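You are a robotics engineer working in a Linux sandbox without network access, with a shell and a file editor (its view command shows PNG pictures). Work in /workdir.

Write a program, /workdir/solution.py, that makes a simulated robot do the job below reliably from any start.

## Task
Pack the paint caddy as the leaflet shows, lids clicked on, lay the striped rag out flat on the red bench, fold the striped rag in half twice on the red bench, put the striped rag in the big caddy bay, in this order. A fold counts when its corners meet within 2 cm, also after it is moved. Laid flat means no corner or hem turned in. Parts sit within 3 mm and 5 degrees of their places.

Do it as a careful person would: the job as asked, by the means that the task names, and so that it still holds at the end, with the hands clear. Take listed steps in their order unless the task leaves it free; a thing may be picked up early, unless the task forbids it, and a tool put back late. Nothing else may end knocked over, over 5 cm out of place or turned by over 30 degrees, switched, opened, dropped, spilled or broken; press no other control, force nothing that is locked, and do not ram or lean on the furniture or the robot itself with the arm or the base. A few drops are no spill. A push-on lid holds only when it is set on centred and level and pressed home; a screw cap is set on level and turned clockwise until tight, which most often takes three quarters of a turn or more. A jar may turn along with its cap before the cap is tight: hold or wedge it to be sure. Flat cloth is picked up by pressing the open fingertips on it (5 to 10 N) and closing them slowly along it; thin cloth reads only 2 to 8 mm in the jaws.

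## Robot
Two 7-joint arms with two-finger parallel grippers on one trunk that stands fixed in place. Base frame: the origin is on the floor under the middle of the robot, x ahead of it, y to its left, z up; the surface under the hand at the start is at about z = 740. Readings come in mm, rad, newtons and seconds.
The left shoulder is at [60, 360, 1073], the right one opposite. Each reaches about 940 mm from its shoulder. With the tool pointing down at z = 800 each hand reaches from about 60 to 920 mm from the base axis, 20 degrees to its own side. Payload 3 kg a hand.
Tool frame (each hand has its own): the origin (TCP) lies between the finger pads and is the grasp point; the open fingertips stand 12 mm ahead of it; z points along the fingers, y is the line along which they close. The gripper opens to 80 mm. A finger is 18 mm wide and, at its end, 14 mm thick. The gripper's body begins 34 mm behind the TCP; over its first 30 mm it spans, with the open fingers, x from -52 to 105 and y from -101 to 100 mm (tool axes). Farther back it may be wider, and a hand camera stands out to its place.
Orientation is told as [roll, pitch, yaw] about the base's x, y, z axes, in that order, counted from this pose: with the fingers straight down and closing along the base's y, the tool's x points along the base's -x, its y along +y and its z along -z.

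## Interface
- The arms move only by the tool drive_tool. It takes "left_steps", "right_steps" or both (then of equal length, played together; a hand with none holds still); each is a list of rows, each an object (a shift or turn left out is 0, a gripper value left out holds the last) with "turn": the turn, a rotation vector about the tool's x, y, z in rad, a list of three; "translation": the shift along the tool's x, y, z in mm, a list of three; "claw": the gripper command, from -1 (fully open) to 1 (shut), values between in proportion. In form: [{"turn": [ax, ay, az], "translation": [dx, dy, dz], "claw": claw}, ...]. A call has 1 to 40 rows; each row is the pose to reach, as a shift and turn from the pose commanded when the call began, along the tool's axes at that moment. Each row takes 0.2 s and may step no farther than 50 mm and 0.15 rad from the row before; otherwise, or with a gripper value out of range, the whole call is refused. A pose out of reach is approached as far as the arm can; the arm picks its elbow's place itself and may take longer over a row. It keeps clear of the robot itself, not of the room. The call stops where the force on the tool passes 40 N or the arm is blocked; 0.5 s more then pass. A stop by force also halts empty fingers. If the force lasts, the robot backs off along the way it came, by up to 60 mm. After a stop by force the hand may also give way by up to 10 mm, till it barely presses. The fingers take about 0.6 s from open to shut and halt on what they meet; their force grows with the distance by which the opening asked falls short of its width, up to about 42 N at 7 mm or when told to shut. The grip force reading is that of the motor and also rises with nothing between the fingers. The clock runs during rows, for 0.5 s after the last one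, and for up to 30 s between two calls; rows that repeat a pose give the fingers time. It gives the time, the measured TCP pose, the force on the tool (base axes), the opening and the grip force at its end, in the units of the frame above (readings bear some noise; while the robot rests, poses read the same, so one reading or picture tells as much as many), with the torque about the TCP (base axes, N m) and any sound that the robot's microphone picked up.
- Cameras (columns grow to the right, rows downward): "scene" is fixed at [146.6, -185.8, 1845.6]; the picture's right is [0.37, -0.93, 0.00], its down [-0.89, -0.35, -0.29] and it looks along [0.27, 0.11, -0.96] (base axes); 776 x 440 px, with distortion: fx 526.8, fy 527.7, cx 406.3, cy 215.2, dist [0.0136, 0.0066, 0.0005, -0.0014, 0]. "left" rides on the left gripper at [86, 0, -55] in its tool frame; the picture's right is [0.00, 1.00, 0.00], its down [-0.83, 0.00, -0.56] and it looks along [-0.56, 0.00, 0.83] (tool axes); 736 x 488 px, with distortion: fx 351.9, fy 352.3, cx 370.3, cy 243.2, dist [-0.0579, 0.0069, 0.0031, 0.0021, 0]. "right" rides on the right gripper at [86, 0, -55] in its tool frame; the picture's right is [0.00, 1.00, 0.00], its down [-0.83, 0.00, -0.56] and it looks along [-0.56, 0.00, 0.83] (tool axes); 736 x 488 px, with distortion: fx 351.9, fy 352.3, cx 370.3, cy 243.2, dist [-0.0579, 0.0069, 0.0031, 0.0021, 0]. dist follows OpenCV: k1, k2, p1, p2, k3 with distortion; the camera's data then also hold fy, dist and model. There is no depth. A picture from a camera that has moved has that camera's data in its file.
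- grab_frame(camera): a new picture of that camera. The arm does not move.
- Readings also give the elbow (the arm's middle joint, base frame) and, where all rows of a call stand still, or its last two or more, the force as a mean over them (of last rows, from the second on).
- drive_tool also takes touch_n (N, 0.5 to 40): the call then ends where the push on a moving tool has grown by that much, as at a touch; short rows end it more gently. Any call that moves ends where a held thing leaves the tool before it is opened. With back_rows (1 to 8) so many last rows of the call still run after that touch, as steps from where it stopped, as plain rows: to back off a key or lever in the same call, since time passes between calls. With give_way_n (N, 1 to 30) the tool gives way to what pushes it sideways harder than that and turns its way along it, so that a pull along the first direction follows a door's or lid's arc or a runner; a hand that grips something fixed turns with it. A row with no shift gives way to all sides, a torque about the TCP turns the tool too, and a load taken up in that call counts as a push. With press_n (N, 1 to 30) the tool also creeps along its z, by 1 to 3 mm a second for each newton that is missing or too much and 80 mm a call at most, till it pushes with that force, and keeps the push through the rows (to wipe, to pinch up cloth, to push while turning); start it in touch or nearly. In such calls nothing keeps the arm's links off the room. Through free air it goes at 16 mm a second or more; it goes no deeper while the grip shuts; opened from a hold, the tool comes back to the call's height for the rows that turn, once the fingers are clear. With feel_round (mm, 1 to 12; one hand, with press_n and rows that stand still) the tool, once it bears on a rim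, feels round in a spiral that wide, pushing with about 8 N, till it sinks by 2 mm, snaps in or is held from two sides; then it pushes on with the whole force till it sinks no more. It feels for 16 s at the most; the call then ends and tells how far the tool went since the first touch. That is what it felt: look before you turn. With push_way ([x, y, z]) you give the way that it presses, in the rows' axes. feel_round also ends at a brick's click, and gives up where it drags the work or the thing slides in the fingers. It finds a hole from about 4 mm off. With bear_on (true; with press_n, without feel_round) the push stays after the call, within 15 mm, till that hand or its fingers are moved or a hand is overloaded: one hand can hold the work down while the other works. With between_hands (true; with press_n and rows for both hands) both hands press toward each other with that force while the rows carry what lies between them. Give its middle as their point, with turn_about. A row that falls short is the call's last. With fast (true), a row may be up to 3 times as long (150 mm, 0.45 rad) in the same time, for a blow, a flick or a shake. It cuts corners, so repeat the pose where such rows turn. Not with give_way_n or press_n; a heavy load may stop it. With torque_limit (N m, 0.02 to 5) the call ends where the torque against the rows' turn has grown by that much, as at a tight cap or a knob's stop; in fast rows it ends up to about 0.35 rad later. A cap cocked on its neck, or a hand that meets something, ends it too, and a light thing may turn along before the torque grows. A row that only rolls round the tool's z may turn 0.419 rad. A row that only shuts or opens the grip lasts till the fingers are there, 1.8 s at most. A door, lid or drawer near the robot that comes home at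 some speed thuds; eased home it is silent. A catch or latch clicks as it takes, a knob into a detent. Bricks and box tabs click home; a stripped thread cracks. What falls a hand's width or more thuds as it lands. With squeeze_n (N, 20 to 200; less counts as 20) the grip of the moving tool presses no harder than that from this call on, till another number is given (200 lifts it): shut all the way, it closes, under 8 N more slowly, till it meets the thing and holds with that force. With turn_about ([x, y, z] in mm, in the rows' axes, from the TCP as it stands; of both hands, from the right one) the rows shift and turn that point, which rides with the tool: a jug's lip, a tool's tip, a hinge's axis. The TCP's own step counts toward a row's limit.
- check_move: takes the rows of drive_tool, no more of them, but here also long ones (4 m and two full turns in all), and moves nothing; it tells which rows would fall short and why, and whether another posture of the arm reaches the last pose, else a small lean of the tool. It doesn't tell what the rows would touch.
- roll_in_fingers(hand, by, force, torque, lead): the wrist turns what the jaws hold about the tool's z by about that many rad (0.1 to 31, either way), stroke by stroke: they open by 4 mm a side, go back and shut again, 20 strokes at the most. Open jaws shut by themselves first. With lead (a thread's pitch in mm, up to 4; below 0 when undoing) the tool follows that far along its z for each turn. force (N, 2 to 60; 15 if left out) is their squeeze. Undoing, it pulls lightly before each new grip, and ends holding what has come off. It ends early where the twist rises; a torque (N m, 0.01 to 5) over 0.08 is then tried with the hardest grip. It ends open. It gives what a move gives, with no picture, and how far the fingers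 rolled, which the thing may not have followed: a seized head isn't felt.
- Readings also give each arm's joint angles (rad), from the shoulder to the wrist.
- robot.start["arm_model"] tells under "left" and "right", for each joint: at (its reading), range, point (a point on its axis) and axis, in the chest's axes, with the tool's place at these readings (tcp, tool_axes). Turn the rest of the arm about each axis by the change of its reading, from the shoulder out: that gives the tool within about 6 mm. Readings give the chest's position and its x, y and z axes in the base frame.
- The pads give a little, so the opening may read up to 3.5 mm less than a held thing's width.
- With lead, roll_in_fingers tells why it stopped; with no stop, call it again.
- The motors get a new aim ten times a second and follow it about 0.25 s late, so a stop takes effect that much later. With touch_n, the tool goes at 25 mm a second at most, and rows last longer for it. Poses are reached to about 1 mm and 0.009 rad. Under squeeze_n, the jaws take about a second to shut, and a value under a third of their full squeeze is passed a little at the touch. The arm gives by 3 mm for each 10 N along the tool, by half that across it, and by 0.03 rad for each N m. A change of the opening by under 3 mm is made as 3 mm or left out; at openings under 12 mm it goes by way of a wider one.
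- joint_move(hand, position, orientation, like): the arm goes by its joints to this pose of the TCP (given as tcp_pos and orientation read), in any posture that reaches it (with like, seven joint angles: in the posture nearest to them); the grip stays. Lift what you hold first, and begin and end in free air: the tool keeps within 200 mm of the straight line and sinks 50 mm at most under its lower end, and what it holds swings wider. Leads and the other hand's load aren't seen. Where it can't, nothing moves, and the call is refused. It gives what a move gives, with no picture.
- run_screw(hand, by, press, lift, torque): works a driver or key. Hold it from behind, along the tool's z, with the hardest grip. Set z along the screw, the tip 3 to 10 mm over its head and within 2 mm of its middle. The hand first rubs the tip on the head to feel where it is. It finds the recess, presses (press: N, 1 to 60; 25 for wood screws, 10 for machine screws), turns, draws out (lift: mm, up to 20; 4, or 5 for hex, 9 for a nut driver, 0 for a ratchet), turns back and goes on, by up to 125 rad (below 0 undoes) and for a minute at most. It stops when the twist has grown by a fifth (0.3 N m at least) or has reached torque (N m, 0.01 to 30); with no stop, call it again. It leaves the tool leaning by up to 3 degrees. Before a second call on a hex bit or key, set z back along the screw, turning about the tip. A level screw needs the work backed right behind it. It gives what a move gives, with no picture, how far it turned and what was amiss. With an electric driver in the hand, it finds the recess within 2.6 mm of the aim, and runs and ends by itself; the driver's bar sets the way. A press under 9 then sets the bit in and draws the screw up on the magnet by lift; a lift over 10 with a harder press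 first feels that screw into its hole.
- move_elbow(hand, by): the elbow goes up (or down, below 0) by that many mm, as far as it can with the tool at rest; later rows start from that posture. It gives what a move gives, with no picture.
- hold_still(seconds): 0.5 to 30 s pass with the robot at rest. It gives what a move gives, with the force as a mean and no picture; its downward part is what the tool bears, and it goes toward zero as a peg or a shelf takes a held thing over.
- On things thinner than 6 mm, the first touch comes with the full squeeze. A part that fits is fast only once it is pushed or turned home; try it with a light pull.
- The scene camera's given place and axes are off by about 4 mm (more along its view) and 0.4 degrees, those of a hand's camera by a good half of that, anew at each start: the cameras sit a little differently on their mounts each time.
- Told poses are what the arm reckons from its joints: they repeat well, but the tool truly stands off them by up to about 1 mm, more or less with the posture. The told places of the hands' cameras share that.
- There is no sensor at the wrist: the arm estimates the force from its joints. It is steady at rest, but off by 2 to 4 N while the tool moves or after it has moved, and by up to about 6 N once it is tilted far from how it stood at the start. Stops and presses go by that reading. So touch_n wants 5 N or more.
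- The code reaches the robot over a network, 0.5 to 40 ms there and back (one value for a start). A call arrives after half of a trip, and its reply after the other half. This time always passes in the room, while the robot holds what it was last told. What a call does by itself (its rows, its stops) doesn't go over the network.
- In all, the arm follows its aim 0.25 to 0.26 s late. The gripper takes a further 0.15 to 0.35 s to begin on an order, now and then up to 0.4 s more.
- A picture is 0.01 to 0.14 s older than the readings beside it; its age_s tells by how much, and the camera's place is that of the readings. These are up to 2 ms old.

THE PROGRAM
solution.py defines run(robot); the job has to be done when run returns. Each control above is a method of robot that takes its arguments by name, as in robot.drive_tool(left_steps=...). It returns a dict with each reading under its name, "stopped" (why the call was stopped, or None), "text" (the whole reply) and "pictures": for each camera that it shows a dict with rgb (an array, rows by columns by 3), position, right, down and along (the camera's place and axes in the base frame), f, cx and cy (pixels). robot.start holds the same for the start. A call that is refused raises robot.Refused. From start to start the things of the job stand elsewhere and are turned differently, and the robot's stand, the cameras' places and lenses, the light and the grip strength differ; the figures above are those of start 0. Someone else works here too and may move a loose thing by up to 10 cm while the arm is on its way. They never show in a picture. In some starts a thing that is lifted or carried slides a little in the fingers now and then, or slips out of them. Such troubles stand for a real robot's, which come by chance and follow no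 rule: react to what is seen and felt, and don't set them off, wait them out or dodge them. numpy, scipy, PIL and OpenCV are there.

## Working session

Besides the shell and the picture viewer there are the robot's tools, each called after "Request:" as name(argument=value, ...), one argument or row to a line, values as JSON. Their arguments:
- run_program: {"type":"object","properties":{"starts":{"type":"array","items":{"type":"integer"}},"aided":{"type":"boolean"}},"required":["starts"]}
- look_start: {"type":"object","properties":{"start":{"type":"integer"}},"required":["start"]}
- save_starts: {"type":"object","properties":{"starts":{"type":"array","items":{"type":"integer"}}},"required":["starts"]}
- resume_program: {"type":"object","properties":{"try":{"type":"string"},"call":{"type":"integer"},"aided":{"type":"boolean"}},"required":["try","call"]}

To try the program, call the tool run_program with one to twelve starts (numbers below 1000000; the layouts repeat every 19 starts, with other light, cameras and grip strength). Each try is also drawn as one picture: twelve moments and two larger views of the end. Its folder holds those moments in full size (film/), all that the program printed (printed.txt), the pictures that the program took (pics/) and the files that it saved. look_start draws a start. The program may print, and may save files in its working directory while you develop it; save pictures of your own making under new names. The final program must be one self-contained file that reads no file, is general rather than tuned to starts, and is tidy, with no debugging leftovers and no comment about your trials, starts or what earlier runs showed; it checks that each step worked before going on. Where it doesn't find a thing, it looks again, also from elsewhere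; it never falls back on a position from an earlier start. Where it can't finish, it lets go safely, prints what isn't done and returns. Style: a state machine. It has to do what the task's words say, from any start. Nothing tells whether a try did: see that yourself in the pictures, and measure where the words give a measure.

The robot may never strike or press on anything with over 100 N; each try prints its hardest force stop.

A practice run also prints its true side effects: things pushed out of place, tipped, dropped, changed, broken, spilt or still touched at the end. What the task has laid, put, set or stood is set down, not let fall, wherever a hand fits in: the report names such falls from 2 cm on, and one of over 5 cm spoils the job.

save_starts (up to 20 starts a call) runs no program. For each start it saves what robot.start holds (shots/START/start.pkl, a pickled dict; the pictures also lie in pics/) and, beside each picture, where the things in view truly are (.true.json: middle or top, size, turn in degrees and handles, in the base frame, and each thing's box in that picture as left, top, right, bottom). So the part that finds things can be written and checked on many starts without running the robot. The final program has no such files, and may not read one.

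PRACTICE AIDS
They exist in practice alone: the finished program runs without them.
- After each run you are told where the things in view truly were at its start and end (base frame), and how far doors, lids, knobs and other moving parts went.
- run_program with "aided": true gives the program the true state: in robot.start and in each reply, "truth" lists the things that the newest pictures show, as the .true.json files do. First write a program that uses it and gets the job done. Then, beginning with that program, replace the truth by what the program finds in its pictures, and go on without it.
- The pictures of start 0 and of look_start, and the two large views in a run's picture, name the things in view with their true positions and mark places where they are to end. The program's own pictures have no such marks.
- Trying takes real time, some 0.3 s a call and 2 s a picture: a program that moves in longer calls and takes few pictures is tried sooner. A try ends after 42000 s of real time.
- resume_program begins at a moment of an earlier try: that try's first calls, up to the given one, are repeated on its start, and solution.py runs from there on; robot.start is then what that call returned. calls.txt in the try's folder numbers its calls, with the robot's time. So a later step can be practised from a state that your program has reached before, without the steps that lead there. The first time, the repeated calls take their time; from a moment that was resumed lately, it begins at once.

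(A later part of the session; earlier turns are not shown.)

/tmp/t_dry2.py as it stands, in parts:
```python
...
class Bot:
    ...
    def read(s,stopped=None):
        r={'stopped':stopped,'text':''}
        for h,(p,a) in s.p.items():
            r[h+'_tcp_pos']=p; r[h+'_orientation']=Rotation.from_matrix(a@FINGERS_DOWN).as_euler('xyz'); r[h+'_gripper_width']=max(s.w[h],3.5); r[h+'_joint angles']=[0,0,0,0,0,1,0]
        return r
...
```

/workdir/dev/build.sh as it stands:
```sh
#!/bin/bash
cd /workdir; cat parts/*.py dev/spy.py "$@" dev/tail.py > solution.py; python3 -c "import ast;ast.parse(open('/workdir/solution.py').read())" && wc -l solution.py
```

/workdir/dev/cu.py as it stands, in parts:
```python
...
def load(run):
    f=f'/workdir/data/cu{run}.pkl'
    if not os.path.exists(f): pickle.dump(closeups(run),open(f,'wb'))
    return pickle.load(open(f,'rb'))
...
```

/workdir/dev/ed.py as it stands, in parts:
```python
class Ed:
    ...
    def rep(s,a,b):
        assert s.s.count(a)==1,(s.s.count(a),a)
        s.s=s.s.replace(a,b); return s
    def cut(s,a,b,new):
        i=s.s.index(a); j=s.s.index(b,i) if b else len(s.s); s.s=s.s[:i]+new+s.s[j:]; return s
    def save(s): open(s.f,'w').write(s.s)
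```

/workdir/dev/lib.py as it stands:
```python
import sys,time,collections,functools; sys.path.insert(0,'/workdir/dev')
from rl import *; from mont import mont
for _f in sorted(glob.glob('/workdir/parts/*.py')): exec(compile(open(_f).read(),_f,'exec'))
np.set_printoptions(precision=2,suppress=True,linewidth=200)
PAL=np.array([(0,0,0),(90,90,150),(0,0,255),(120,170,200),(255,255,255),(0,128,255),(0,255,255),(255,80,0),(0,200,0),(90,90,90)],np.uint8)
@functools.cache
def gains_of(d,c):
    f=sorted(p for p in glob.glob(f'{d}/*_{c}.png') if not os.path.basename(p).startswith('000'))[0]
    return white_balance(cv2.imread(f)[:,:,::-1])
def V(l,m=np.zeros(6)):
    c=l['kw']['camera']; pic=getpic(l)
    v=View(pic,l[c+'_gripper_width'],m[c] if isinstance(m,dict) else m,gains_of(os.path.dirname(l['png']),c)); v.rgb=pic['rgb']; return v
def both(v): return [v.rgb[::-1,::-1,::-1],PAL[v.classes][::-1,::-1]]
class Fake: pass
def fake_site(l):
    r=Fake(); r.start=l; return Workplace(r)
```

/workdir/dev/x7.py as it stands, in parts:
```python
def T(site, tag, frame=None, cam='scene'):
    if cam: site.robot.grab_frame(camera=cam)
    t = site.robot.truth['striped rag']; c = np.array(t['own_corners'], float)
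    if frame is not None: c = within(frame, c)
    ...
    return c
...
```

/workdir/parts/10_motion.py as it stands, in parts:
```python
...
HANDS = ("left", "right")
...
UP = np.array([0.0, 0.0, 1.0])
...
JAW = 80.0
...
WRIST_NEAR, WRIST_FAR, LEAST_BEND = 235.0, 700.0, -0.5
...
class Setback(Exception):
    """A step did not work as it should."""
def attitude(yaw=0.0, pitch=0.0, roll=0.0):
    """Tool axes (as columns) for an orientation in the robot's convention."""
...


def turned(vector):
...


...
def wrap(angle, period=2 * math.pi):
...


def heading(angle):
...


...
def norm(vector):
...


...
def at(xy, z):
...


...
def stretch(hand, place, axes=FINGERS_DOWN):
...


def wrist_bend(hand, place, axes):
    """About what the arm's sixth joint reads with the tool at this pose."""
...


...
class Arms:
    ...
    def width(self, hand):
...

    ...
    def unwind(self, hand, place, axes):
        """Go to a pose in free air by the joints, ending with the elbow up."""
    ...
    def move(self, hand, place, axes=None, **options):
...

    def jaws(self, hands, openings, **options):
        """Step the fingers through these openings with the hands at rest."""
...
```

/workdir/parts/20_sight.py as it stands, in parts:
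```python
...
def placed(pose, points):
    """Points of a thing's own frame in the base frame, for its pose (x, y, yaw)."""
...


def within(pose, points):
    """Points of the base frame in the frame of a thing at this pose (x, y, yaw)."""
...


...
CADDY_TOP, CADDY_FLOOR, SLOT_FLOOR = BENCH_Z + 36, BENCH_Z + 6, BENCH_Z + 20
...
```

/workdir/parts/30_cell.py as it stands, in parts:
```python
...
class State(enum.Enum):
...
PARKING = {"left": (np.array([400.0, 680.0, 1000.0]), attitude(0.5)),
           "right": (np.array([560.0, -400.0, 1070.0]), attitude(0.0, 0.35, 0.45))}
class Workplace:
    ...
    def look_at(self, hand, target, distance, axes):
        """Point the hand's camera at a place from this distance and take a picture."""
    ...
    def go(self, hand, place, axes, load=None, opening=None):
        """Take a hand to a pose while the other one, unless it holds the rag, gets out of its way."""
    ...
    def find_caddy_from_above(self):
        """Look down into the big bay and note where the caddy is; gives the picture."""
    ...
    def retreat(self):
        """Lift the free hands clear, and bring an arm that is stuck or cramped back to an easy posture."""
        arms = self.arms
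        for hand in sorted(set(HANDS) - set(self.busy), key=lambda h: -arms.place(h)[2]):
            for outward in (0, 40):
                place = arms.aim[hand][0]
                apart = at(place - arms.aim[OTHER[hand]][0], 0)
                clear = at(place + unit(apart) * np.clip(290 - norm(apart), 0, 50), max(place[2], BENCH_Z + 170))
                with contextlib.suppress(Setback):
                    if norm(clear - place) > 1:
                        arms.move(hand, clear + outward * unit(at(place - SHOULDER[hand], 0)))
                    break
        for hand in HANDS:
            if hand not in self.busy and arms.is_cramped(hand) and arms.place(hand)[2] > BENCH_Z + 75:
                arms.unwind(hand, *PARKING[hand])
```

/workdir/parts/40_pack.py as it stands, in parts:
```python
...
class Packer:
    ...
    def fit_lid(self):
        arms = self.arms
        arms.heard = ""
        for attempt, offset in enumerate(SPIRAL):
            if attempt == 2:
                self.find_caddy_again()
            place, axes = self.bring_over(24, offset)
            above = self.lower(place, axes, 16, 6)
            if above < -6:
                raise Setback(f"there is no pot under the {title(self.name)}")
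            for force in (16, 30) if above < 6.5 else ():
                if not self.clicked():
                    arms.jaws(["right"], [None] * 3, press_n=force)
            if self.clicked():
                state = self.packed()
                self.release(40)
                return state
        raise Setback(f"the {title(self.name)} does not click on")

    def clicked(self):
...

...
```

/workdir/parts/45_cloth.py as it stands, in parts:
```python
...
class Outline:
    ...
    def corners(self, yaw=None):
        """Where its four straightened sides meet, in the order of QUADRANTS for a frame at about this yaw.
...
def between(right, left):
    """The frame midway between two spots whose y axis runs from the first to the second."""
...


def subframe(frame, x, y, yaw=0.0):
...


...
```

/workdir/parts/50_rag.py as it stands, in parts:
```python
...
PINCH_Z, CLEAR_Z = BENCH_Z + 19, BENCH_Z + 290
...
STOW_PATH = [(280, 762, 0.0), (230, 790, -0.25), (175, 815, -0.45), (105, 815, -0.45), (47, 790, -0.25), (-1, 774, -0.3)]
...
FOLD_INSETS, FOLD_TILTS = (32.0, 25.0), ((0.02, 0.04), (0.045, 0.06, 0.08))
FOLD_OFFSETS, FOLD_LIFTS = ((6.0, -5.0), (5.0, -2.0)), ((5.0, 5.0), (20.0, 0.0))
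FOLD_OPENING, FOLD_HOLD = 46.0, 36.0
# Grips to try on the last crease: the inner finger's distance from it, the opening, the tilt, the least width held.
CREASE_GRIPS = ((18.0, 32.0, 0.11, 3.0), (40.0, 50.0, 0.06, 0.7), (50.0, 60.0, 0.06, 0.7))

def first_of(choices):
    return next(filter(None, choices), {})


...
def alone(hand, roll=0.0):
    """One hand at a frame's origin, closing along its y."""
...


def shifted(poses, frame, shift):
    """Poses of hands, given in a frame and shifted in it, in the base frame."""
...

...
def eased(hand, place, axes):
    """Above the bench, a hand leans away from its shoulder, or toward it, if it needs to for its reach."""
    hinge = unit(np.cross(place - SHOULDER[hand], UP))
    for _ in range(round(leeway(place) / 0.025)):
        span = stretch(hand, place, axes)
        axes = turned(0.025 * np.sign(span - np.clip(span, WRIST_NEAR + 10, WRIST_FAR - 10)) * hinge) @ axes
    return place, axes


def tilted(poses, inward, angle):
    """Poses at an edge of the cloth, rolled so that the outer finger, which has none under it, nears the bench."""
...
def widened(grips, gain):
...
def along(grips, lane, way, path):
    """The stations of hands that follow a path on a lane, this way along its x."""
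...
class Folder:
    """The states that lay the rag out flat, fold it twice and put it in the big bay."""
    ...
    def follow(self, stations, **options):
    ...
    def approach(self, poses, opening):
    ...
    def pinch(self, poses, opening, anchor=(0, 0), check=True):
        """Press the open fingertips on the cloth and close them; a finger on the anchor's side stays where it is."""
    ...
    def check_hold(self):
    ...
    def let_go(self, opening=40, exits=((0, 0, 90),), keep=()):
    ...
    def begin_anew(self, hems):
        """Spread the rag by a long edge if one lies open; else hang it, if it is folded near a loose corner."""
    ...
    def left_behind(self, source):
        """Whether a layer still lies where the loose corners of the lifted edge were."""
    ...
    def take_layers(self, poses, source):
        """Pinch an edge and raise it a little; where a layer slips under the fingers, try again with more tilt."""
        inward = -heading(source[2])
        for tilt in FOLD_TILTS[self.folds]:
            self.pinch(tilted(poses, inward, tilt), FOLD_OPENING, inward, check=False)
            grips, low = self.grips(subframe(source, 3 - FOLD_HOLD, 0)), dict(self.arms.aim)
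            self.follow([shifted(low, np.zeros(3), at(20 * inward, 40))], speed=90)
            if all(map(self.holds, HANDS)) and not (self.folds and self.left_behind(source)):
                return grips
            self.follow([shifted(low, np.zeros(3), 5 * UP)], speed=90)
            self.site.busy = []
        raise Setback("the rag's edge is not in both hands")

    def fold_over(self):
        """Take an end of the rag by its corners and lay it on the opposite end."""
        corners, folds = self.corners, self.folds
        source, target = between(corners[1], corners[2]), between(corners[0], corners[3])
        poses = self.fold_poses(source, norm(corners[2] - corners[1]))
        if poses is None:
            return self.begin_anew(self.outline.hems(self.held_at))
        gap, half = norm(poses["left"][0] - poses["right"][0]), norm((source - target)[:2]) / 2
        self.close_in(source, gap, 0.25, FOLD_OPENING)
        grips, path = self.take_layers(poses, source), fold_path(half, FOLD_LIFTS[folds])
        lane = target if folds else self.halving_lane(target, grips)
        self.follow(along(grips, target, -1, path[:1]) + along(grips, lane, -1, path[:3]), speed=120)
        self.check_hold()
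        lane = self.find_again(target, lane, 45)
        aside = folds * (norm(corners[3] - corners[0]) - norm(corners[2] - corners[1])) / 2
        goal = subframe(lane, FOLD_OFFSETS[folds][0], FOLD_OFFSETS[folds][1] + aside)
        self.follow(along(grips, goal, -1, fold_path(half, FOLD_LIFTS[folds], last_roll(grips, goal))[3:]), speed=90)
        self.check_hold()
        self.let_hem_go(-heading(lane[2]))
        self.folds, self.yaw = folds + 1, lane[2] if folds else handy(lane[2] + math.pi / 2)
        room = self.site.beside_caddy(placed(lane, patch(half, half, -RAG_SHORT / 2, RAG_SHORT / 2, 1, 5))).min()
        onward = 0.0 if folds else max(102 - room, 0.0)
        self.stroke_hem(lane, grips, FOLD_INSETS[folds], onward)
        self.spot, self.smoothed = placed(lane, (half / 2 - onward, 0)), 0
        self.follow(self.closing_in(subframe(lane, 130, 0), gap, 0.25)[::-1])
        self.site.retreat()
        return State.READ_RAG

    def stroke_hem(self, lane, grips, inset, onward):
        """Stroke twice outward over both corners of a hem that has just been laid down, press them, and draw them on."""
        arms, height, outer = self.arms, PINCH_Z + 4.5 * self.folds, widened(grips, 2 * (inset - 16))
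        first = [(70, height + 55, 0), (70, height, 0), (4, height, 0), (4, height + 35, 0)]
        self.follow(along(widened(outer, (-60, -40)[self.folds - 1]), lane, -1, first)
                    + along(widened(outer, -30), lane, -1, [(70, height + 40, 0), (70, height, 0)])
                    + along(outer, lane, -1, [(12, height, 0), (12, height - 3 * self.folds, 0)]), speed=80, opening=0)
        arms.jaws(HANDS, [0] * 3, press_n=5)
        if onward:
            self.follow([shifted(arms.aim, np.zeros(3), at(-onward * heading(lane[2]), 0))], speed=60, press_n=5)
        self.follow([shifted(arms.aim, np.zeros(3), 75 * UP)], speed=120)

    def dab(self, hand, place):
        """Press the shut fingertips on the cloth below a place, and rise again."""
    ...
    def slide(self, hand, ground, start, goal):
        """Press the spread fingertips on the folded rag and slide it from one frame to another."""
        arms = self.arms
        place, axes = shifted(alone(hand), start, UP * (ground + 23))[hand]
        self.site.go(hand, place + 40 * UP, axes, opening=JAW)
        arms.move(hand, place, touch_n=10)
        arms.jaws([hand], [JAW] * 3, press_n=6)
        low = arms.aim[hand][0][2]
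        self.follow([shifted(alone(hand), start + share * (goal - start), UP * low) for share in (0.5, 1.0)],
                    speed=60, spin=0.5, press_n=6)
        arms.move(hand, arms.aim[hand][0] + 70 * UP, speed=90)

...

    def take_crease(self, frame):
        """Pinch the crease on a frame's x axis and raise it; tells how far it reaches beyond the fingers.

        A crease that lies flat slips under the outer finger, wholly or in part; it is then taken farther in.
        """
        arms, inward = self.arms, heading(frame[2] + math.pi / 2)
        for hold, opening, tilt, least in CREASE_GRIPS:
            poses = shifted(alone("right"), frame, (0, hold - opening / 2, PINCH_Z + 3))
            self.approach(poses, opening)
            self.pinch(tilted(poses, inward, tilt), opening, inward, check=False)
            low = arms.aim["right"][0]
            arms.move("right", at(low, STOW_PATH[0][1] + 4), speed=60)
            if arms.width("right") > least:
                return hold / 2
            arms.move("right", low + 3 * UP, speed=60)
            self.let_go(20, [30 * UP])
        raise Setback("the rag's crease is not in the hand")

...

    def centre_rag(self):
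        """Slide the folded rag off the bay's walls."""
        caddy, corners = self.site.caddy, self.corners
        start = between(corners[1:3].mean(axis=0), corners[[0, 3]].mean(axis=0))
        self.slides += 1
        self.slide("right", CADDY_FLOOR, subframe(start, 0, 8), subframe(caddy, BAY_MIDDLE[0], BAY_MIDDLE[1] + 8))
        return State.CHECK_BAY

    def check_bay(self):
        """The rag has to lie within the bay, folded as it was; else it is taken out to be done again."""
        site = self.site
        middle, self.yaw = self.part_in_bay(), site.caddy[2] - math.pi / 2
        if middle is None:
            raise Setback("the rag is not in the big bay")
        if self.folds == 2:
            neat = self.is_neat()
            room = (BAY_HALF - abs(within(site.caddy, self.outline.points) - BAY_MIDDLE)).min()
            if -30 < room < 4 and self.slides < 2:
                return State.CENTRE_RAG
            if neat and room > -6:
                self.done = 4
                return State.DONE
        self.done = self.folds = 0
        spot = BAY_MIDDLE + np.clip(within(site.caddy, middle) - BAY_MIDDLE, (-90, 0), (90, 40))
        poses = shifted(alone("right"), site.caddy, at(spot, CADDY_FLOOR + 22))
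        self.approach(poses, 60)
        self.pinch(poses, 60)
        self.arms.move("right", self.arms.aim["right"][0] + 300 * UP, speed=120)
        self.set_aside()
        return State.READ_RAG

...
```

```bash
cd /workdir; for f in runs/04[12]_start*/printed.txt; do n=$(grep -c "^Setback in SPREAD_RAG: a hand fell" $f); m=$(grep -c "does not come taut" $f); k=$(grep -c "^Setback in \(READ\|HANG\)_RAG: the move was stopped.*force" $f); h=$(grep -o "hardest at [0-9]* N" $f | tail -1); echo -n "$(dirname $f | cut -c6-) $n/$m/$k $h; "; done; echo; grep -h -B3 "^Setback in SPREAD_RAG: a hand fell" runs/042_start*/printed.txt | cut -c1-330 | head -16; echo; grep -h -B2 "^Setback in \(READ\|HANG\)_RAG: the move was stopped.*force" runs/04[12]_start*/printed.txt | grep "#" | cut -c1-175 | head -40
```

```text
041_start133 0/2/2 hardest at 54 N; 041_start135 0/0/0 hardest at 46 N; 041_start137 0/0/0 hardest at 40 N; 041_start139 0/0/0 ; 041_start140 0/0/0 ; 041_start141 7/0/0 hardest at 40 N; 041_start143 0/1/1 hardest at 47 N; 041_start145 0/1/2 hardest at 55 N; 041_start146 2/2/0 ; 041_start148 3/1/0 ; 041_start150 0/1/0 ; 041_start151 0/0/3 hardest at 54 N; 042_start153 1/0/2 hardest at 54 N; 042_start155 0/0/1 hardest at 58 N; 042_start156 0/1/3 hardest at 69 N; 042_start157 0/0/0 ; 042_start158 0/0/2 hardest at 49 N; 042_start160 2/0/1 hardest at 47 N; 042_start162 0/0/1 hardest at 47 N; 042_start163 0/0/0 hardest at 80 N; 042_start165 0/0/2 hardest at 58 N; 042_start167 1/0/0 hardest at 40 N; 042_start168 0/1/0 ; 042_start169 1/0/0 hardest at 40 N; 
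RAG over [[490, 491, 47], [493, 504, 47], [447, 71, 46], [610, 153, 1]] 0.51 57.0 w [3.5, 2.3] # 384
  #385 t=571.3 r=6.1 L1 [483.9, 488.9, 797.3] o[0.588, -0.002, -1.672] F[1.5, 0.0, -1.3] w39.4 R1 [442.0, 84.3, 795.6] o[-0.578, -0.005, 1.464] F[-1.1, -0.1, -0.4] w40.3  
  #386 t=572.0 r=0.6 L8 [483.9, 488.8, 797.3] o[0.588, -0.002, -1.672] F[1.5, 0.0, -1.3] w39.4 R8 [437.0, 85.0, 796.5] o[-0.578, -0.005, 1.466] F[0.9, -0.2, -0.3] w40.3  ['left hand out of reach, approached as far as the arm can: row 1 (row 1: joint 6 at its end (1 is at the shoulder); short by 5.0 mm and 0.0 rad)']
Setback in SPREAD_RAG: a hand fell short of its aim
--
RAG over [[668, 45, 1], [474, 76, 56], [520, 505, 52], [767, 466, 1]] 0.85 70.0 w [2.9, 2.9] # 1080
  #1081 t=1865.1 r=2.9 L1 [518.3, 487.1, 793.7] o[0.623, -0.012, -1.658] F[-1.6, -1.1, 0.3] w39.9 R1 [475.0, 83.8, 796.5] o[-0.623, 0.011, 1.483] F[2.3, -1.2, -1.7] w39.9  ['stops so far: 2, the hardest at 47 N']
  #1082 t=1866.0 r=2.2 L8 [513.6, 487.2, 796.2] o[0.623, -0.012, -1.658] F[-1.2, -1.7, -0.1] w39.9 R8 [460.3, 85.4, 800.3] o[-0.623, 0.011, 1.485] F[2.8, -1.7, 0.4] w39.9  ['left hand out of reach, approached as far as the arm can: row 2 (row 2: joint 6 at its end (1 is at the shoulder); short by 10.0 mm and 0.0 rad)', 'stops so
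Setback in SPREAD_RAG: a hand fell short of its aim
--
RAG over [[468, 71, 52], [702, 25, 11], [769, 451, 7], [515, 490, 45]] 0.85 57.0 w [2.5, 4.2] # 1167
  #1168 t=2004.6 r=3.3 L1 [507.0, 477.3, 796.2] o[0.584, 0.003, -1.665] F[-2.3, 0.2, 0.6] w39.7 R1 [465.7, 72.6, 796.9] o[-0.576, 0.004, 1.464] F[-0.2, -0.4, -0.7] w40.1  ['stops so far: 2, the hardest at 47 N']
  #1169 t=2005.9 r=1.8 L8 [485.7, 479.6, 804.2] o[0.585, 0.004, -1.672] F[-1.4, -0.3, -0.5] w39.7 R8 [438.4, 75.3, 803.3] o[-0.576, 0.003, 1.463] F[3.1, -1.8, -0.6] w40.1  ['left hand out of reach, approached as far as the arm can: row 3 (row 3: joint 6 at its end (1 is at the shoulder); short by 7.0 mm and 0.0 rad)', 'stops so 
Setback in SPREAD_RAG: a hand fell short of its aim
--
RAG over [[459, 66, 66], [695, 43, 14], [758, 462, 10], [515, 484, 46]] 0.83 66.0 w [2.6, 1.9] # 1422

  #351 t=592.8 r=3.1 L3 [319.2, 210.5, 756.0] o[-0.01, -0.3, 2.522] F[-0.4, 1.4, -0.6] w39.9 {'press_n': 8.0} 
  #352 t=593.4 r=1.7 L11 [319.7, 210.3, 756.5] o[-0.016, -0.297, 2.524] F[0.9, 0.6, -1.0] w39.9 {'press_n': 8.0} ['stops so far: 1, the hardest at 51 N', 'stopped in row 1 (le
  #364 t=617.4 r=3.8 L2 [319.6, 230.2, 757.3] o[0.004, -0.307, 2.937] F[0.1, 0.1, -0.4] w60.0 {'touch_n': 10} ['stops so far: 1, the hardest at 51 N']
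  #365 t=618.8 r=4.2 L3 [319.8, 230.5, 756.4] o[-0.007, -0.305, 2.939] F[1.1, 0.6, 1.5] w60.0 {'press_n': 8.0} ['stops so far: 2, the hardest at 54 N', 'stopped in row 3 (left
  #383 t=593.2 r=3.5 L3 [348.8, 258.0, 755.9] o[0.002, -0.298, 2.724] F[1.4, -1.1, 8.0] w40.0 {'press_n': 8.0} 
  #384 t=601.0 r=23.9 L11 [349.1, 257.4, 756.3] o[0.002, -0.304, 2.726] F[0.2, -0.2, 2.6] w2.9 {'press_n': 8.0} ['stops so far: 1, the hardest at 47 N', 'stopped in row 10 (le
  #1126 t=1815.0 r=3.3 L3 [420.3, 247.8, 753.8] o[0.017, -0.005, -0.922] F[-0.2, -0.6, -1.4] w43.7 R3 [640.0, -55.1, 753.7] o[-0.019, 0.005, 2.222] F[0.7, -1.5, 4.5] w43.7 {'p
  #1127 t=1819.2 r=18.6 L14 [425.6, 251.2, 755.0] o[0.022, 0.0, -0.913] F[0.7, -1.8, 1.0] w3.0 R14 [644.8, -50.5, 753.5] o[-0.019, -0.003, 2.218] F[1.1, -1.6, -0.6] w2.7 {'pre
  #1168 t=1884.3 r=4.8 L3 [443.5, 348.3, 753.2] o[0.025, 0.001, -1.55] F[-1.7, -0.4, 6.9] w43.3 R3 [448.2, 5.0, 754.9] o[-0.021, 0.0, 1.593] F[2.2, -1.7, 2.3] w43.7 {'press_n'
  #1169 t=1888.6 r=22.5 L14 [451.4, 347.0, 754.2] o[0.019, 0.0, -1.552] F[0.3, -0.4, -0.8] w1.9 R14 [456.3, 7.3, 755.9] o[-0.024, 0.0, 1.592] F[0.2, -2.7, 2.2] w2.7 {'press_n'
  #968 t=1537.8 r=5.1 L3 [442.2, 411.8, 754.4] o[0.021, 0.002, -1.567] F[-0.7, 1.1, -0.1] w44.0 R3 [441.3, 96.9, 753.8] o[-0.021, -0.002, 1.574] F[-0.4, -2.5, 10.0] w44.2 {'pr
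  #969 t=1539.7 r=8.0 L14 [442.2, 412.4, 753.2] o[0.022, -0.002, -1.567] F[-0.7, 1.3, 1.7] w38.0 R14 [441.5, 96.9, 754.2] o[-0.026, 0.002, 1.574] F[-0.2, -1.0, 0.4] w39.4 {'pr
  #983 t=1561.9 r=3.9 L3 [441.6, 412.0, 755.1] o[0.017, 0.007, -1.559] F[-1.2, -0.2, 1.2] w43.9 R3 [444.0, 101.1, 753.5] o[-0.028, 0.0, 1.583] F[-1.5, -1.6, 8.6] w43.9 {'press
  #984 t=1563.7 r=6.4 L14 [442.1, 411.6, 753.5] o[0.024, -0.005, -1.559] F[-1.0, 1.1, 0.1] w37.8 R14 [444.4, 101.4, 754.1] o[-0.024, -0.004, 1.583] F[-0.1, -0.5, 0.7] w38.8 {'
  #1025 t=1628.0 r=4.1 L3 [438.8, 467.9, 754.5] o[0.009, -0.146, -3.087] F[-5.8, -0.4, 17.1] w40.0 {'press_n': 8.0} ['stops so far: 2, the hardest at 49 N']
  #1026 t=1632.3 r=17.3 L11 [437.6, 467.5, 754.9] o[-0.002, -0.152, -3.089] F[-1.9, 2.0, -0.1] w2.9 {'press_n': 8.0} ['stops so far: 3, the hardest at 54 N', 'stopped in row 1
  #800 t=1238.8 r=3.3 L3 [435.7, 453.1, 754.3] o[0.019, -0.002, -1.707] F[-0.2, -0.2, 10.5] w44.1 R3 [385.6, 57.1, 753.9] o[-0.019, -0.009, 1.447] F[-1.6, -0.3, 1.0] w43.8 {'p
  #801 t=1239.7 r=2.9 L14 [435.8, 453.3, 755.8] o[0.012, -0.002, -1.705] F[0.7, -0.3, 1.4] w44.1 R14 [385.9, 57.1, 753.7] o[-0.021, -0.009, 1.446] F[-0.9, 0.6, 3.1] w43.8 {'pr
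  #1023 t=1606.1 r=2.2 L3 [433.9, 451.1, 753.6] o[0.017, 0.0, -1.684] F[-0.7, -0.2, 1.8] w43.8 R3 [388.4, 51.9, 755.0] o[-0.019, -0.005, 1.466] F[-0.6, 0.3, 2.0] w43.8 {'press
  #1024 t=1607.9 r=5.4 L14 [433.9, 450.3, 753.6] o[0.025, 0.0, -1.679] F[-0.1, -0.3, 2.4] w38.9 R14 [389.7, 52.0, 754.0] o[-0.028, 0.004, 1.456] F[0.2, -0.7, 1.2] w38.9 {'pres
  #330 t=481.0 r=3.9 L3 [487.4, 406.1, 754.4] o[0.012, 0.0, -1.679] F[-1.6, 1.0, 4.1] w44.4 R3 [451.3, 13.0, 753.4] o[-0.025, -0.002, 1.464] F[-2.6, -0.4, 11.3] w43.4 {'press_
  #331 t=481.9 r=4.4 L14 [487.3, 405.9, 754.5] o[0.007, 0.002, -1.682] F[-0.7, 3.0, 2.0] w44.4 R14 [451.0, 13.2, 753.7] o[-0.024, 0.002, 1.462] F[-1.4, 0.5, -1.2] w43.8 {'pres
  #1088 t=1807.5 r=2.3 L3 [439.7, 402.3, 754.0] o[0.021, 0.009, -1.654] F[0.4, 0.9, 0.9] w44.0 R3 [403.9, 38.8, 753.2] o[-0.021, -0.002, 1.49] F[-0.3, -0.9, 7.0] w44.3 {'press
  #1089 t=1811.0 r=12.0 L14 [439.7, 402.5, 753.7] o[0.024, -0.005, -1.653] F[1.7, 0.7, 1.6] w18.9 R14 [405.4, 38.3, 753.8] o[-0.023, 0.0, 1.487] F[-0.4, -1.0, 0.4] w23.5 {'pre
  #1103 t=1832.8 r=2.4 L3 [442.7, 406.5, 753.3] o[0.019, 0.0, -1.67] F[-2.3, 2.1, 8.1] w43.7 R3 [402.3, 41.0, 752.9] o[-0.025, -0.003, 1.471] F[0.5, -1.0, 9.4] w43.9 {'press_n
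  #1104 t=1835.1 r=5.9 L14 [443.5, 406.2, 753.4] o[0.024, 0.002, -1.67] F[-1.4, 1.4, 6.1] w27.3 R14 [403.3, 40.9, 753.8] o[-0.019, 0.002, 1.475] F[1.2, -0.1, 0.9] w25.0 {'pres
  #1196 t=2044.7 r=3.4 L3 [457.5, 389.3, 754.5] o[0.014, 0.004, -1.665] F[2.2, 3.5, 1.9] w44.0 R3 [437.4, -8.0, 753.0] o[-0.024, -0.007, 1.475] F[1.2, -0.4, 7.8] w43.5 {'press
  #1197 t=2045.5 r=2.4 L14 [457.5, 389.3, 754.2] o[0.009, 0.002, -1.663] F[1.3, 1.9, 0.7] w44.0 R14 [437.5, -8.0, 753.4] o[-0.026, -0.007, 1.475] F[1.1, 1.2, 0.6] w43.6 {'pres
  #449 t=658.2 r=5.2 L3 [386.2, 315.1, 755.1] o[0.006, -0.152, 2.909] F[-0.7, -2.0, 16.5] w39.6 {'press_n': 8.0} 
  #450 t=658.9 r=3.4 L11 [386.2, 315.1, 755.1] o[0.014, -0.152, 2.906] F[-1.6, 0.5, 11.1] w39.6 {'press_n': 8.0} ['stops so far: 1, the hardest at 49 N', 'stopped in row 1 (le
  #464 t=685.3 r=5.4 L3 [385.7, 151.4, 755.4] o[-0.005, -0.147, 2.963] F[-0.2, -0.3, 0.7] w59.6 {'press_n': 8.0} ['stops so far: 1, the hardest at 49 N']
  #465 t=687.2 r=10.9 L15 [385.9, 151.6, 755.4] o[-0.004, -0.154, 2.965] F[0.4, -1.1, 0.3] w54.8 {'press_n': 8.0} ['stops so far: 2, the hardest at 49 N', 'stopped in row 5 (l
  #906 t=1550.5 r=3.3 L3 [753.9, 438.3, 753.3] o[-0.022, 0.002, -1.747] F[-2.6, -0.1, 8.7] w44.3 R3 [686.2, 55.5, 753.6] o[0.021, -0.007, 1.391] F[-0.2, -3.4, 6.5] w44.5 {'pre
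  #907 t=1553.6 r=10.3 L14 [750.2, 438.7, 754.3] o[-0.016, 0.004, -1.751] F[0.1, -2.6, -0.3] w2.9 R14 [681.8, 57.1, 754.4] o[0.021, 0.002, 1.389] F[1.9, -3.0, 1.4] w2.5 {'pres
  #726 t=1183.9 r=5.5 L3 [455.5, 269.1, 755.5] o[-0.005, -0.148, -2.391] F[-0.5, -0.3, 7.8] w40.1 {'press_n': 8.0} 
  #727 t=1185.8 r=8.1 L11 [455.3, 269.0, 755.8] o[-0.005, -0.148, -2.388] F[-1.9, -1.0, 0.5] w34.3 {'press_n': 8.0} ['stops so far: 1, the hardest at 47 N', 'stopped in row 5 
  #267 t=384.9 r=3.8 L2 [412.2, 469.8, 758.3] o[-0.002, -0.148, -2.515] F[3.1, -0.7, -0.5] w40.0 {'touch_n': 10} 
  #268 t=386.6 r=8.8 L3 [412.0, 469.0, 754.6] o[0.009, -0.143, -2.518] F[1.6, 0.4, 1.1] w40.0 {'press_n': 8.0} ['stops so far: 1, the hardest at 58 N', 'stopped in row 3 (left
  #673 t=1126.9 r=4.3 L3 [441.5, 435.0, 753.1] o[-0.026, 0.009, -1.049] F[2.2, 0.6, 3.3] w43.7 R3 [617.4, 142.2, 753.1] o[0.023, 0.002, 2.091] F[-1.0, 0.6, 8.2] w43.7 {'press_
  #674 t=1130.9 r=18.3 L14 [435.2, 431.5, 753.3] o[-0.019, -0.005, -1.053] F[0.2, 2.1, 33.6] w2.9 R14 [611.0, 138.5, 754.1] o[0.012, 0.0, 2.089] F[0.3, 0.5, 0.7] w2.0 {'press_
```

```bash
cd /workdir; cat dev/ed.py; cat > /tmp/t.py <<'EOF'
import glob, pickle
exec(''.join(open(f).read() for f in sorted(glob.glob('/workdir/parts/*.py'))))
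for p,o in (([483.9, 488.8, 797.3],[0.588, -0.002, -1.672]),([513.6, 487.2, 796.2],[0.623, -0.012, -1.658]),([485.7, 479.6, 804.2],[0.585, 0.004, -1.672])):
    a=attitude(o[2],o[1],o[0]); print(wrist_bend('left',np.array(p),a), stretch('left',np.array(p),a))
s=pickle.load(open(sorted(glob.glob('/workdir/shots/*/start.pkl'))[0],'rb'))
m=s['arm_model']['left']; print([ (j['range']) for j in (m['joints'] if 'joints' in m else [])] or str(m)[:600])
EOF
python3 /tmp/t.py; grep -h -B4 "found no way" runs/042_start*/printed.txt runs/041_start*/printed.txt | cut -c1-260 | head -8; grep -h -B6 "does not come taut" runs/042_start*/printed.txt | cut -c1-230 | head -16
```

```text
class Ed:
    def __init__(s,f): s.f='/workdir/'+f; s.s=open(s.f).read()
    def rep(s,a,b):
        assert s.s.count(a)==1,(s.s.count(a),a)
        s.s=s.s.replace(a,b); return s
    def cut(s,a,b,new):
        i=s.s.index(a); j=s.s.index(b,i) if b else len(s.s); s.s=s.s[:i]+new+s.s[j:]; return s
    def save(s): open(s.f,'w').write(s.s)
-0.5715833521013387 299.1134422549175
-0.577941296389489 323.18089794442494
-0.5721311666423828 294.81800177930046
{'at': [0.24208, 0.05393, 0.10873, 2.11639, -0.00698, 0.97162, 0.35448], 'range': [[-2.86234, 2.86234], [-1.72788, 1.72788], [-2.86234, 2.86234], [0.10472, 3.03687], [-2.86234, 2.86234], [-0.57596, 3.12414], [-3.64774, 2.07694]], 'point': [[60.0, 360.0, 0.0], [60.0, 360.0, 0.0], [76.5, 355.9, 315.5], [153.9, 327.6, 311.1], [495.1, 201.9, 162.7], [495.1, 201.9, 162.7], [577.6, 171.4, 55.7]], 'axis': [[0.0, 0.0, -1.0], [0.2397, 0.9709, 0.0], [-0.0523, 0.0129, -0.9985], [0.3434, 0.9392, -0.0058], [-0.7745, 0.2867, 0.564], [0.3471, 0.9378, -0.0001], [0.0, 0.0001, 1.0]], 'slides': [False, False, Fa
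  #842 pic left
RAG stroked [[-21, 137, 5], [-20, -147, 1], [-1, -145, 3], [3, 149, 10]] 0.51 16.0 w [0.0, 0.0] # 842
  #843 pic right
  #844 t=1302.8 r=2.8 L19 [560.1, 253.9, 1029.3] o[0.002, -0.244, -1.56] F[0.9, -0.2, 1.9] w0.0 R19 [560.6, -66.6, 1027.0] o[-0.003, -0.25, 1.572] F[-1.6, -1.8, 1.3] w0.0  
  REFUSED joint_move it found no way there; nothing moved
Setback in FOLD_ONCE: it found no way there; nothing moved
  #1216 pic left
  #1217 pic right
  #1218 pic left
RAG lifted 203 [[-39, -140, 105], [22, -180, 323], [20, 173, 174], [1, 221, 304]] 0.24 323.0 w [2.8, 4.0] # 1218
  #1219 t=2085.1 r=2.1 L1 [371.3, 440.3, 1043.1] o[0.023, 0.0, -1.72] F[1.2, 2.3, 0.1] w2.8 R1 [330.2, 45.6, 1042.1] o[-0.011, 0.005, 1.419] F[1.3, 0.2, -0.8] w4.0  ['stops so far: 3, the hardest at 69 N']
  #1220 t=2088.2 r=9.5 L13 [373.3, 461.7, 1043.1] o[0.023, 0.0, -1.72] F[0.8, 1.2, 0.1] w2.8 R13 [328.4, 24.6, 1042.0] o[-0.011, 0.005, 1.419] F[0.3, 1.4, -1.0] w4.0 {'touch_n': 5} ['stops so far: 3, the hardest at 69 N']
Setback in SPREAD_RAG: the rag's edge does not come taut
--
  #516 pic left
  #517 pic right
  #518 pic left
RAG lifted 158 [[0, -164, 308], [-60, -163, 59], [0, 166, 289], [30, 134, 31]] 0.19 308.0 w [2.8, 1.9] # 518
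  #519 t=770.6 r=5.8 L1 [375.3, 328.5, 1041.6] o[-0.021, 0.004, -1.69] F[-1.0, 0.1, 1.0] w2.8 R1 [344.0, 23.8, 1041.8] o[0.021, -0.002, 1.454] F[-1.4, -1.8, 0.2] w1.9  
  #520 t=777.5 r=32.8 L32 [381.8, 388.5, 1042.0] o[-0.021, 0.004, -1.69] F[0.9, 0.3, 0.5] w2.8 R32 [337.1, -36.1, 1041.7] o[0.021, -0.002, 1.454] F[-1.4, -0.3, -2.4] w1.9 {'touch_n': 5} 
Setback in SPREAD_RAG: the rag's edge does not come taut
```

```bash
cd /workdir/dev; cat rl.py; cat s_q.py; cat v_bay.py; cat s_corner2.py; ls ../data | head -40 | tr '\n' ' '; ls -d ../runs/* | wc -l; du -sh ../data ../runs
```

```text
import pickle,glob,os,sys,json,cv2,numpy as np
def readlog(d):
    L=[]
    with open(d+'/log.pkl','rb') as f:
        while True:
            try: L.append(pickle.load(f))
            except EOFError: break
    prev={}; known={}
    for l in L[::-1]: known.update({t['name']:t for t in l.get('truth') or []})
    for l in L:
        l['fresh']=[t['name'] for t in l.get('truth') or []]
        known.update({t['name']:t for t in l.get('truth') or []}); l['truth']=list(known.values())
    for l in L:
        if 'left_tcp_pos' in l: prev={k:v for k,v in l.items() if k.startswith(('left_','right_','time'))}
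        else: l.update(prev)
    pics=sorted([p for p in glob.glob(d+'/pics/*.png') if not os.path.basename(p).startswith('000')],key=lambda p:int(os.path.basename(p).split('_')[0]))
    G=[l for l in L if l['call']=='grab_frame']
    for l,p in zip(G,pics[len(pics)-len(G):] if len(pics)>=len(G) else pics): l['png']=p
    return L
def getpic(l):
    c=l['kw']['camera']; d=dict(l['cams'][c]); d['rgb']=np.ascontiguousarray(cv2.imread(l['png'])[:,:,::-1]); return d
def tagged(d):
    tags=[l[4:].strip() for l in open(d+'/printed.txt') if l.startswith('PIC')]
    return list(zip(tags,[l for l in readlog(d) if l['call']=='grab_frame']))
def tr(l,n):
    return next((t for t in l.get('truth') or [] if t['name']==n),None)
def states(d):
    """pictures with the state they were taken in"""
    import re
    st={}; cur=''
    for line in open(d+'/printed.txt'):
        if line.startswith('=='): cur=line[3:].strip()
        m=re.match(r'\s+#(\d+) ',line)
        if m: st[int(m.group(1))]=cur
    return [(st.get(l['n'],''),l) for l in readlog(d) if l['call']=='grab_frame']
import sys,glob,re,ast,numpy as np
def attempts(runs):
  out=[]
  for run in runs:
    for d in sorted(glob.glob(f'/workdir/runs/{run}_start*/'),key=lambda d:int(d.split('start')[1][:-1])):
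        s=d.split('start')[1][:-1]; st=''; A=None; k=0; q0=None; t0=None
        for line in open(d+'printed.txt'):
            if line.startswith('=='): st=line.split()[1]
            if line.startswith('== FOLD_ONCE'): k+=1; A=dict(run=run,s=s,k=k,q0=q0,t0=t0); out.append(A)
            m=re.match(r'QUAD (\d) (\w+) (\[\[.*?\]\]) (\[.*?\]) (\S+)',line)
            if m:
                q=(np.array(ast.literal_eval(m.group(3))),np.array(ast.literal_eval(m.group(4))),float(m.group(5)),m.group(2)); f=int(m.group(1))
                if f==0: q0=q
                elif A is not None:
                    A.setdefault(f'q{f}',q)
                    if st=='CHECK_BAY': A['qb']=q
                    elif f==2: A['qt']=q
            m=re.match(r'TRUE (\d) (\[\[.*?\]\])',line)
            if m:
                c=np.array(ast.literal_eval(m.group(2)),float)
                if m.group(1)=='0': t0=c
                elif A is not None:
                    A.setdefault('t'+m.group(1),c)
                    if st=='CHECK_BAY': A['tb']=c
            m=re.match(r'RAG (mid|over|gone|stroked|refound|hands|bay|staged) (\[\[.*?\]\]|\[.*?\])',line)
            if not m or A is None or st not in('FOLD_ONCE','FOLD_TWICE','STOW_RAG'): continue
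            c=np.array(ast.literal_eval(m.group(2)),float); key=m.group(1)+{'FOLD_ONCE':'1','FOLD_TWICE':'2','STOW_RAG':''}[st]
            if key=='mid1': A['order']=np.array([(0 if z<50 else 1) if y<0 else (3 if z<50 else 2) for _,y,z in c]).argsort()
            A[key]=c[A['order']] if c.shape==(4,3) else c
  return out
def spread(c,n=2): return np.linalg.norm((c[:,None]-c)[...,:n],axis=2).max()
if __name__=='__main__':
  I=lambda a:' '.join('%3d'%v for v in np.ravel(a))
  for A in attempts(sys.argv[1:]):
    if 'stroked1' not in A or 'q1' not in A: continue
    c=A['stroked1']; t=f"{A['s']:>3}.{A['k']} flat {I(A['q0'][0])} | F1 {I(A['q1'][0])} g {I(A['q1'][1])} near {I((c[1]-c[0])[:2])} far {I((c[2]-c[3])[:2])}"
    if 'stroked2' in A and 'q2' in A:
        c=A['stroked2']; t+=f" | F2 {I(A['q2'][0])} g {I(A['q2'][1][[0,3]])} dx {np.ptp(c[:,0]):2.0f} dy {np.ptp(c[:,1]):2.0f} xy {spread(c):2.0f}"
        if 'qb' in A: t+=f" | B {I(A['qb'][0])} {spread(A['tb']):2.0f}"
    print(t)
from v_c2 import *
want=sys.argv[3:]; rows=[]
for C in closeups(sys.argv[1],sys.argv[2],[w.split('.')[0] for w in want]):
    if C['name'] not in want: continue
    r=[]
    for l in C['ls']:
        v=V(l,C['site'].mounts); im=np.ascontiguousarray(v.rgb[:,:,::-1]); c=np.array(tr(l,'striped rag')['own_corners'],float)
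        for p in c: cv2.circle(im,tuple(int(x) for x in np.ravel(v.project(p))),3,(0,255,255),1)
        im=cv2.resize(im,None,fx=.62,fy=.62,interpolation=cv2.INTER_AREA); cv2.putText(im,C['name'],(3,14),0,.5,(0,255,255),1); r.append(im)
    rows.append(np.hstack(r))
if len(rows)%2: rows.append(rows[0]*0)
cv2.imwrite('/workdir/view/a.png',np.vstack([np.hstack(rows[k:k+2]) for k in range(0,len(rows),2)]))
from lib import *
R=pickle.load(open('/workdir/data/corners.pkl','rb')); out=[]
for r in R:
    q,c,P=r['q'],r['c'],r['pts']
    for k in range(4):
        a,b=unit(q[k-1]-q[k]),unit(q[(k+1)%4]-q[k]); A=np.linalg.inv(np.array([a,b]).T)
        L=(P-q[k])@A.T; near=(L<60).all(axis=1); L=L[near]
        gap=np.linalg.norm(L,axis=1).min(); dg=L.sum(axis=1)/1.414; lat=(L[:,0]-L[:,1])/1.414
        w=np.ptp(lat[dg<dg.min()+7])
        t=(c[k,:2]-q[k])@A.T
        out.append((r['d'].split('/')[-1][:3]+'_'+r['d'].split('start')[1],r['n'],r['prv'][:6],r['nxt'][:6],k,gap,w,t[0],t[1],c[k,2]-740,r['nv']))
out.sort(key=lambda o:-np.hypot(o[7],o[8]))
sel=[o for o in out if o[2]=='READ_R' and o[5]<13]
print(len(sel))
for o in sel[:70]: print('%s %4d %s %s k%d gap %4.1f w %4.1f true %3.0f %3.0f z %2.0f nv%d'%o)
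g=np.array([o[5:10] for o in sel]); good=np.hypot(g[:,2],g[:,3])<9
print('good gap pct',np.percentile(g[good,0],[50,90,97,100]),'w',np.percentile(g[good,1],[50,90,97,100]))
034_start104 034_start114 034_start117 034_start119 034_start120 034_start122 034_start125 034_start127 034_start130 034_start78 034_start91 034_start96 041_start133 041_start135 041_start137 041_start139 041_start140 041_start141 041_start143 041_start145 041_start146 041_start148 041_start150 041_start151 042_start153 042_start155 042_start156 042_start157 042_start158 042_start160 042_start162 042_start163 042_start165 042_start167 042_start168 042_start169 corners.pkl cu034.pkl pre.pkl 158
6.7G	../data
5.3G	../runs
```

```bash
cd /workdir; cp parts/50_rag.py dev/50_rag_042.py.txt; cat > /tmp/e.py <<'EOF'
import sys; sys.path.insert(0,'/workdir/dev')
from ed import Ed
e=Ed('parts/50_rag.py')
e.rep("((6.0, -5.0), (5.0, -2.0)), ((5.0, 5.0), (20.0, 0.0))","((6.0, -3.0), (7.5, 2.0)), ((5.0, 5.0), (18.0, 0.0))")
e.cut("# Grips to try on the last crease","\n\ndef first_of","""# Grips to try on the last crease: the inner finger's distance from it, the opening, the tilt and the least width
# held; each with its share of the way from the crease's middle to its closed end.
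EDGE_GRIP, DEEP_GRIP = (18.0, 32.0, 0.11, 3.0), (42.0, 52.0, 0.06, 0.7)
CREASE_GRIPS = [(EDGE_GRIP, share) for share in (0.0, 0.82, 0.88, 0.79)] + [(DEEP_GRIP, 0.0)] * 2
""")
e.rep("""        axes = turned(0.025 * np.sign(span - np.clip(span, WRIST_NEAR + 10, WRIST_FAR - 10)) * hinge) @ axes
""","""        lean = np.sign(span - np.clip(span, WRIST_NEAR + 10, WRIST_FAR - 10))
        axes = turned(0.025 * (-1 if wrist_bend(hand, place, axes) < LEAST_BEND - 0.03 else lean) * hinge) @ axes
""")
e.rep("""            if all(map(self.holds, HANDS)) and not (self.folds and self.left_behind(source)):
                return grips
""","""            bunched = self.arms.width("left") > 8 and tilt < FOLD_TILTS[self.folds][-1]
            if all(map(self.holds, HANDS)) and not (self.folds and (bunched or self.left_behind(source))):
                return grips
""")
e.rep("where a layer slips under the fingers, try again with more tilt","where a layer slips or bunches, try again with more tilt")
e.rep("self.spot, self.smoothed = placed(lane, (half / 2 - onward, 0)), 0","self.spot, self.smoothed, self.slides = placed(lane, (half / 2 - onward, 0)), 0, 0")
e.rep('"""Stroke twice outward over both corners','"""Stroke outward over both corners')
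e.rep("""        first = [(70, height + 55, 0), (70, height, 0), (4, height, 0), (4, height + 35, 0)]
        self.follow(along(widened(outer, (-60, -40)[self.folds - 1]), lane, -1, first)
                    + along(widened(outer, -30), lane, -1, [(70, height + 40, 0), (70, height, 0)])
""","""        first = [(70, height + 55, 0), (70, height, 0), (4, height, 0), (4, height + 35, 0)] * (self.folds - 1)
        self.follow(along(widened(outer, -40), lane, -1, first)
                    + along(widened(outer, -30), lane, -1, [(70, height + 50, 0), (70, height, 0)])
""")
e.rep("""        place, axes = shifted(alone(hand), start, UP * (ground + 23))[hand]
        self.site.go(hand, place + 40 * UP, axes, opening=JAW)
        arms.move(hand, place, touch_n=10)
        arms.jaws([hand], [JAW] * 3, press_n=6)
""","""        place, axes = shifted(alone(hand), start, UP * (ground + 18))[hand]
        self.site.go(hand, place + 45 * UP, axes, opening=JAW)
        self.slides += 1
        arms.move(hand, place, touch_n=10)
        arms.jaws([hand], [JAW] * 3, press_n=7)
""")
e.rep("speed=60, spin=0.5, press_n=6)","speed=60, spin=0.5, press_n=7)")
e.cut("    def take_crease(self","    def centre_rag",'''    def take_crease(self, frame, length):
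        """Pinch the crease on a frame's x axis and raise it; tells where, and how far it reaches beyond the fingers.

        In the middle, a flat crease may slip under the outer finger; near its closed end it is rounder.
        """
        arms, inward = self.arms, heading(frame[2] + math.pi / 2)
        for (hold, opening, tilt, least), share in CREASE_GRIPS:
            poses = shifted(alone("right"), frame, (-share * length / 2, hold - opening / 2, PINCH_Z + 3))
            self.approach(poses, opening)
            self.pinch(tilted(poses, inward, tilt), opening, inward, check=False)
            low = arms.aim["right"][0]
            with contextlib.suppress(Setback):
                arms.move("right", at(low, STOW_PATH[0][1] + 4), speed=60)
                if arms.width("right") > least:
                    return -share * length / 2, hold / 2
                arms.move("right", low + 3 * UP, speed=60)
            self.let_go(20, [30 * UP])
        raise Setback("the rag's crease is not in the hand")

    def stow_rag(self):
        """Draw the folded rag by its crease over the caddy's side, so that its layers never hang free."""
        site, arms = self.site, self.arms
        frame = subframe(between(self.corners[1], self.corners[2]), 0, 0, math.pi / 2)
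        if abs(wrap(frame[2] - site.caddy[2])) > 0.15 or abs(within(site.caddy, frame[:2])[0]) > 25:
            return State.TURN_RAG if self.slides < 4 else self.begin_anew([])
        site.find_caddy_from_above()
        aside, beyond = self.take_crease(frame, norm(self.corners[2] - self.corners[1]))
        start = within(site.caddy, arms.aim["right"][0])[1] - beyond
        self.follow([shifted(alone("right", roll), site.caddy, (aside * np.interp(y, (47, 230), (0.75, 1)), y + beyond, z))
                     for y, z, roll in STOW_PATH if y < start - 20], speed=70)
        self.check_hold()
        onward, laid = at(heading(site.caddy[2] - math.pi / 2), 0), arms.aim["right"][0]
        arms.move("right", laid + 4 * onward - 9 * UP, touch_n=8)
        self.slides = 0
        self.let_go(20, [3 * onward + 15 * UP, 10 * onward + 50 * UP])
        self.dab("right", at(laid - beyond * onward, CADDY_FLOOR + 21))
        return State.CHECK_BAY

''')
e.rep("        self.slides += 1\n        self.slide(\"right\"","        self.slide(\"right\"")
e.rep("if -30 < room < 4 and self.slides < 2:","if -85 < room < 4 and self.slides < 2:")
e.save()
e=Ed('parts/40_pack.py')
e.rep("""            for force in (16, 30) if above < 6.5 else ():
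                if not self.clicked():
                    arms.jaws(["right"], [None] * 3, press_n=force)
""","""            for force in (16, 22, 30) if above < 6.5 else ():
                with contextlib.suppress(Setback):
                    if not self.clicked():
                        arms.jaws(["right"], [None] * 3, press_n=force)
""")
e.save()
e=Ed('parts/30_cell.py')
e.rep("""                arms.unwind(hand, *PARKING[hand])
""","""                with contextlib.suppress(self.robot.Refused):
                    arms.unwind(hand, *PARKING[hand])
""")
e.save()
EOF
python3 /tmp/e.py
cat > dev/v059.py <<'EOF'

CAP = 5400
_ne3 = Folder.is_neat
def _neat3(self):
    r = _ne3(self); t = self.site.robot.truth['striped rag']
    c = np.array(t['own_corners'], float)
    if self.folds == 2: r = np.ptp(c[:, :2], axis=0).max() < 40
    return r
Folder.is_neat = _neat3
_un = Folder.uncurl_rag
def _uncurl(self):
    fr = between(self.corners[0], self.corners[3])
    T(self.site, 'curled', fr, None); r = _un(self); T(self.site, 'uncurled', fr, 'left')
    return r
Folder.uncurl_rag = _uncurl
def bayframe(site): return subframe(site.caddy, 0, 0, -math.pi / 2)
_dab = Folder.dab
def _dab2(self, hand, place):
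    if hand == 'right': T(self.site, 'laid', bayframe(self.site), 'right')
    _dab(self, hand, place)
Folder.dab = _dab2
_tc = Folder.take_crease
def _take(self, frame, length):
    r = _tc(self, frame, length); T(self.site, f'taken {r[0]:.0f}/{r[1]:.0f}', bayframe(self.site), 'right')
    return r
Folder.take_crease = _take
_st = Folder.stow_rag
def _stow(self):
    site = self.site
    T(site, 'staged', bayframe(site), None)
    return _st(self)
Folder.stow_rag = _stow
_cb = Folder.check_bay
def _bay(self):
    r = _cb(self)
    if r is State.DONE:
        site = self.site
        T(site, 'bay', bayframe(site), None)
        c = np.array(site.robot.truth['striped rag']['own_corners'], float)[:, :2].mean(axis=0)
        for yaw, pitch, roll, d in [(0.0, 0.6, 0, 200), (0.8, -0.1, 0, 200)]:
            site.look_at('right', at(c, 750), d, attitude(yaw, pitch, roll)); print('CLOSE bay', site.robot.n)
        if _tm.time() - site.robot.t0 < CAP - 1000:
            print('RAG again'); self.folds = 0
            return _cb(self)
    return r
Folder.check_bay = _bay
EOF
dev/build.sh dev/e6.py dev/x7.py dev/v059.py; cd dev; SP=2 K="((1,-1),)" timeout 500 python3 t_dry.py 0 6 2>&1 | tail -12 | cut -c1-220
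```

```text
2711 solution.py
1 0 [570. -75.] 22 270 [[245,565,-6,1],[245,575,-6,1,0,0]] SPREAD_/r/hit=7
1 6 [670.  75.] 22 272 [[115,485,-6,1],[125,485,-6,1,65,0]] 
```

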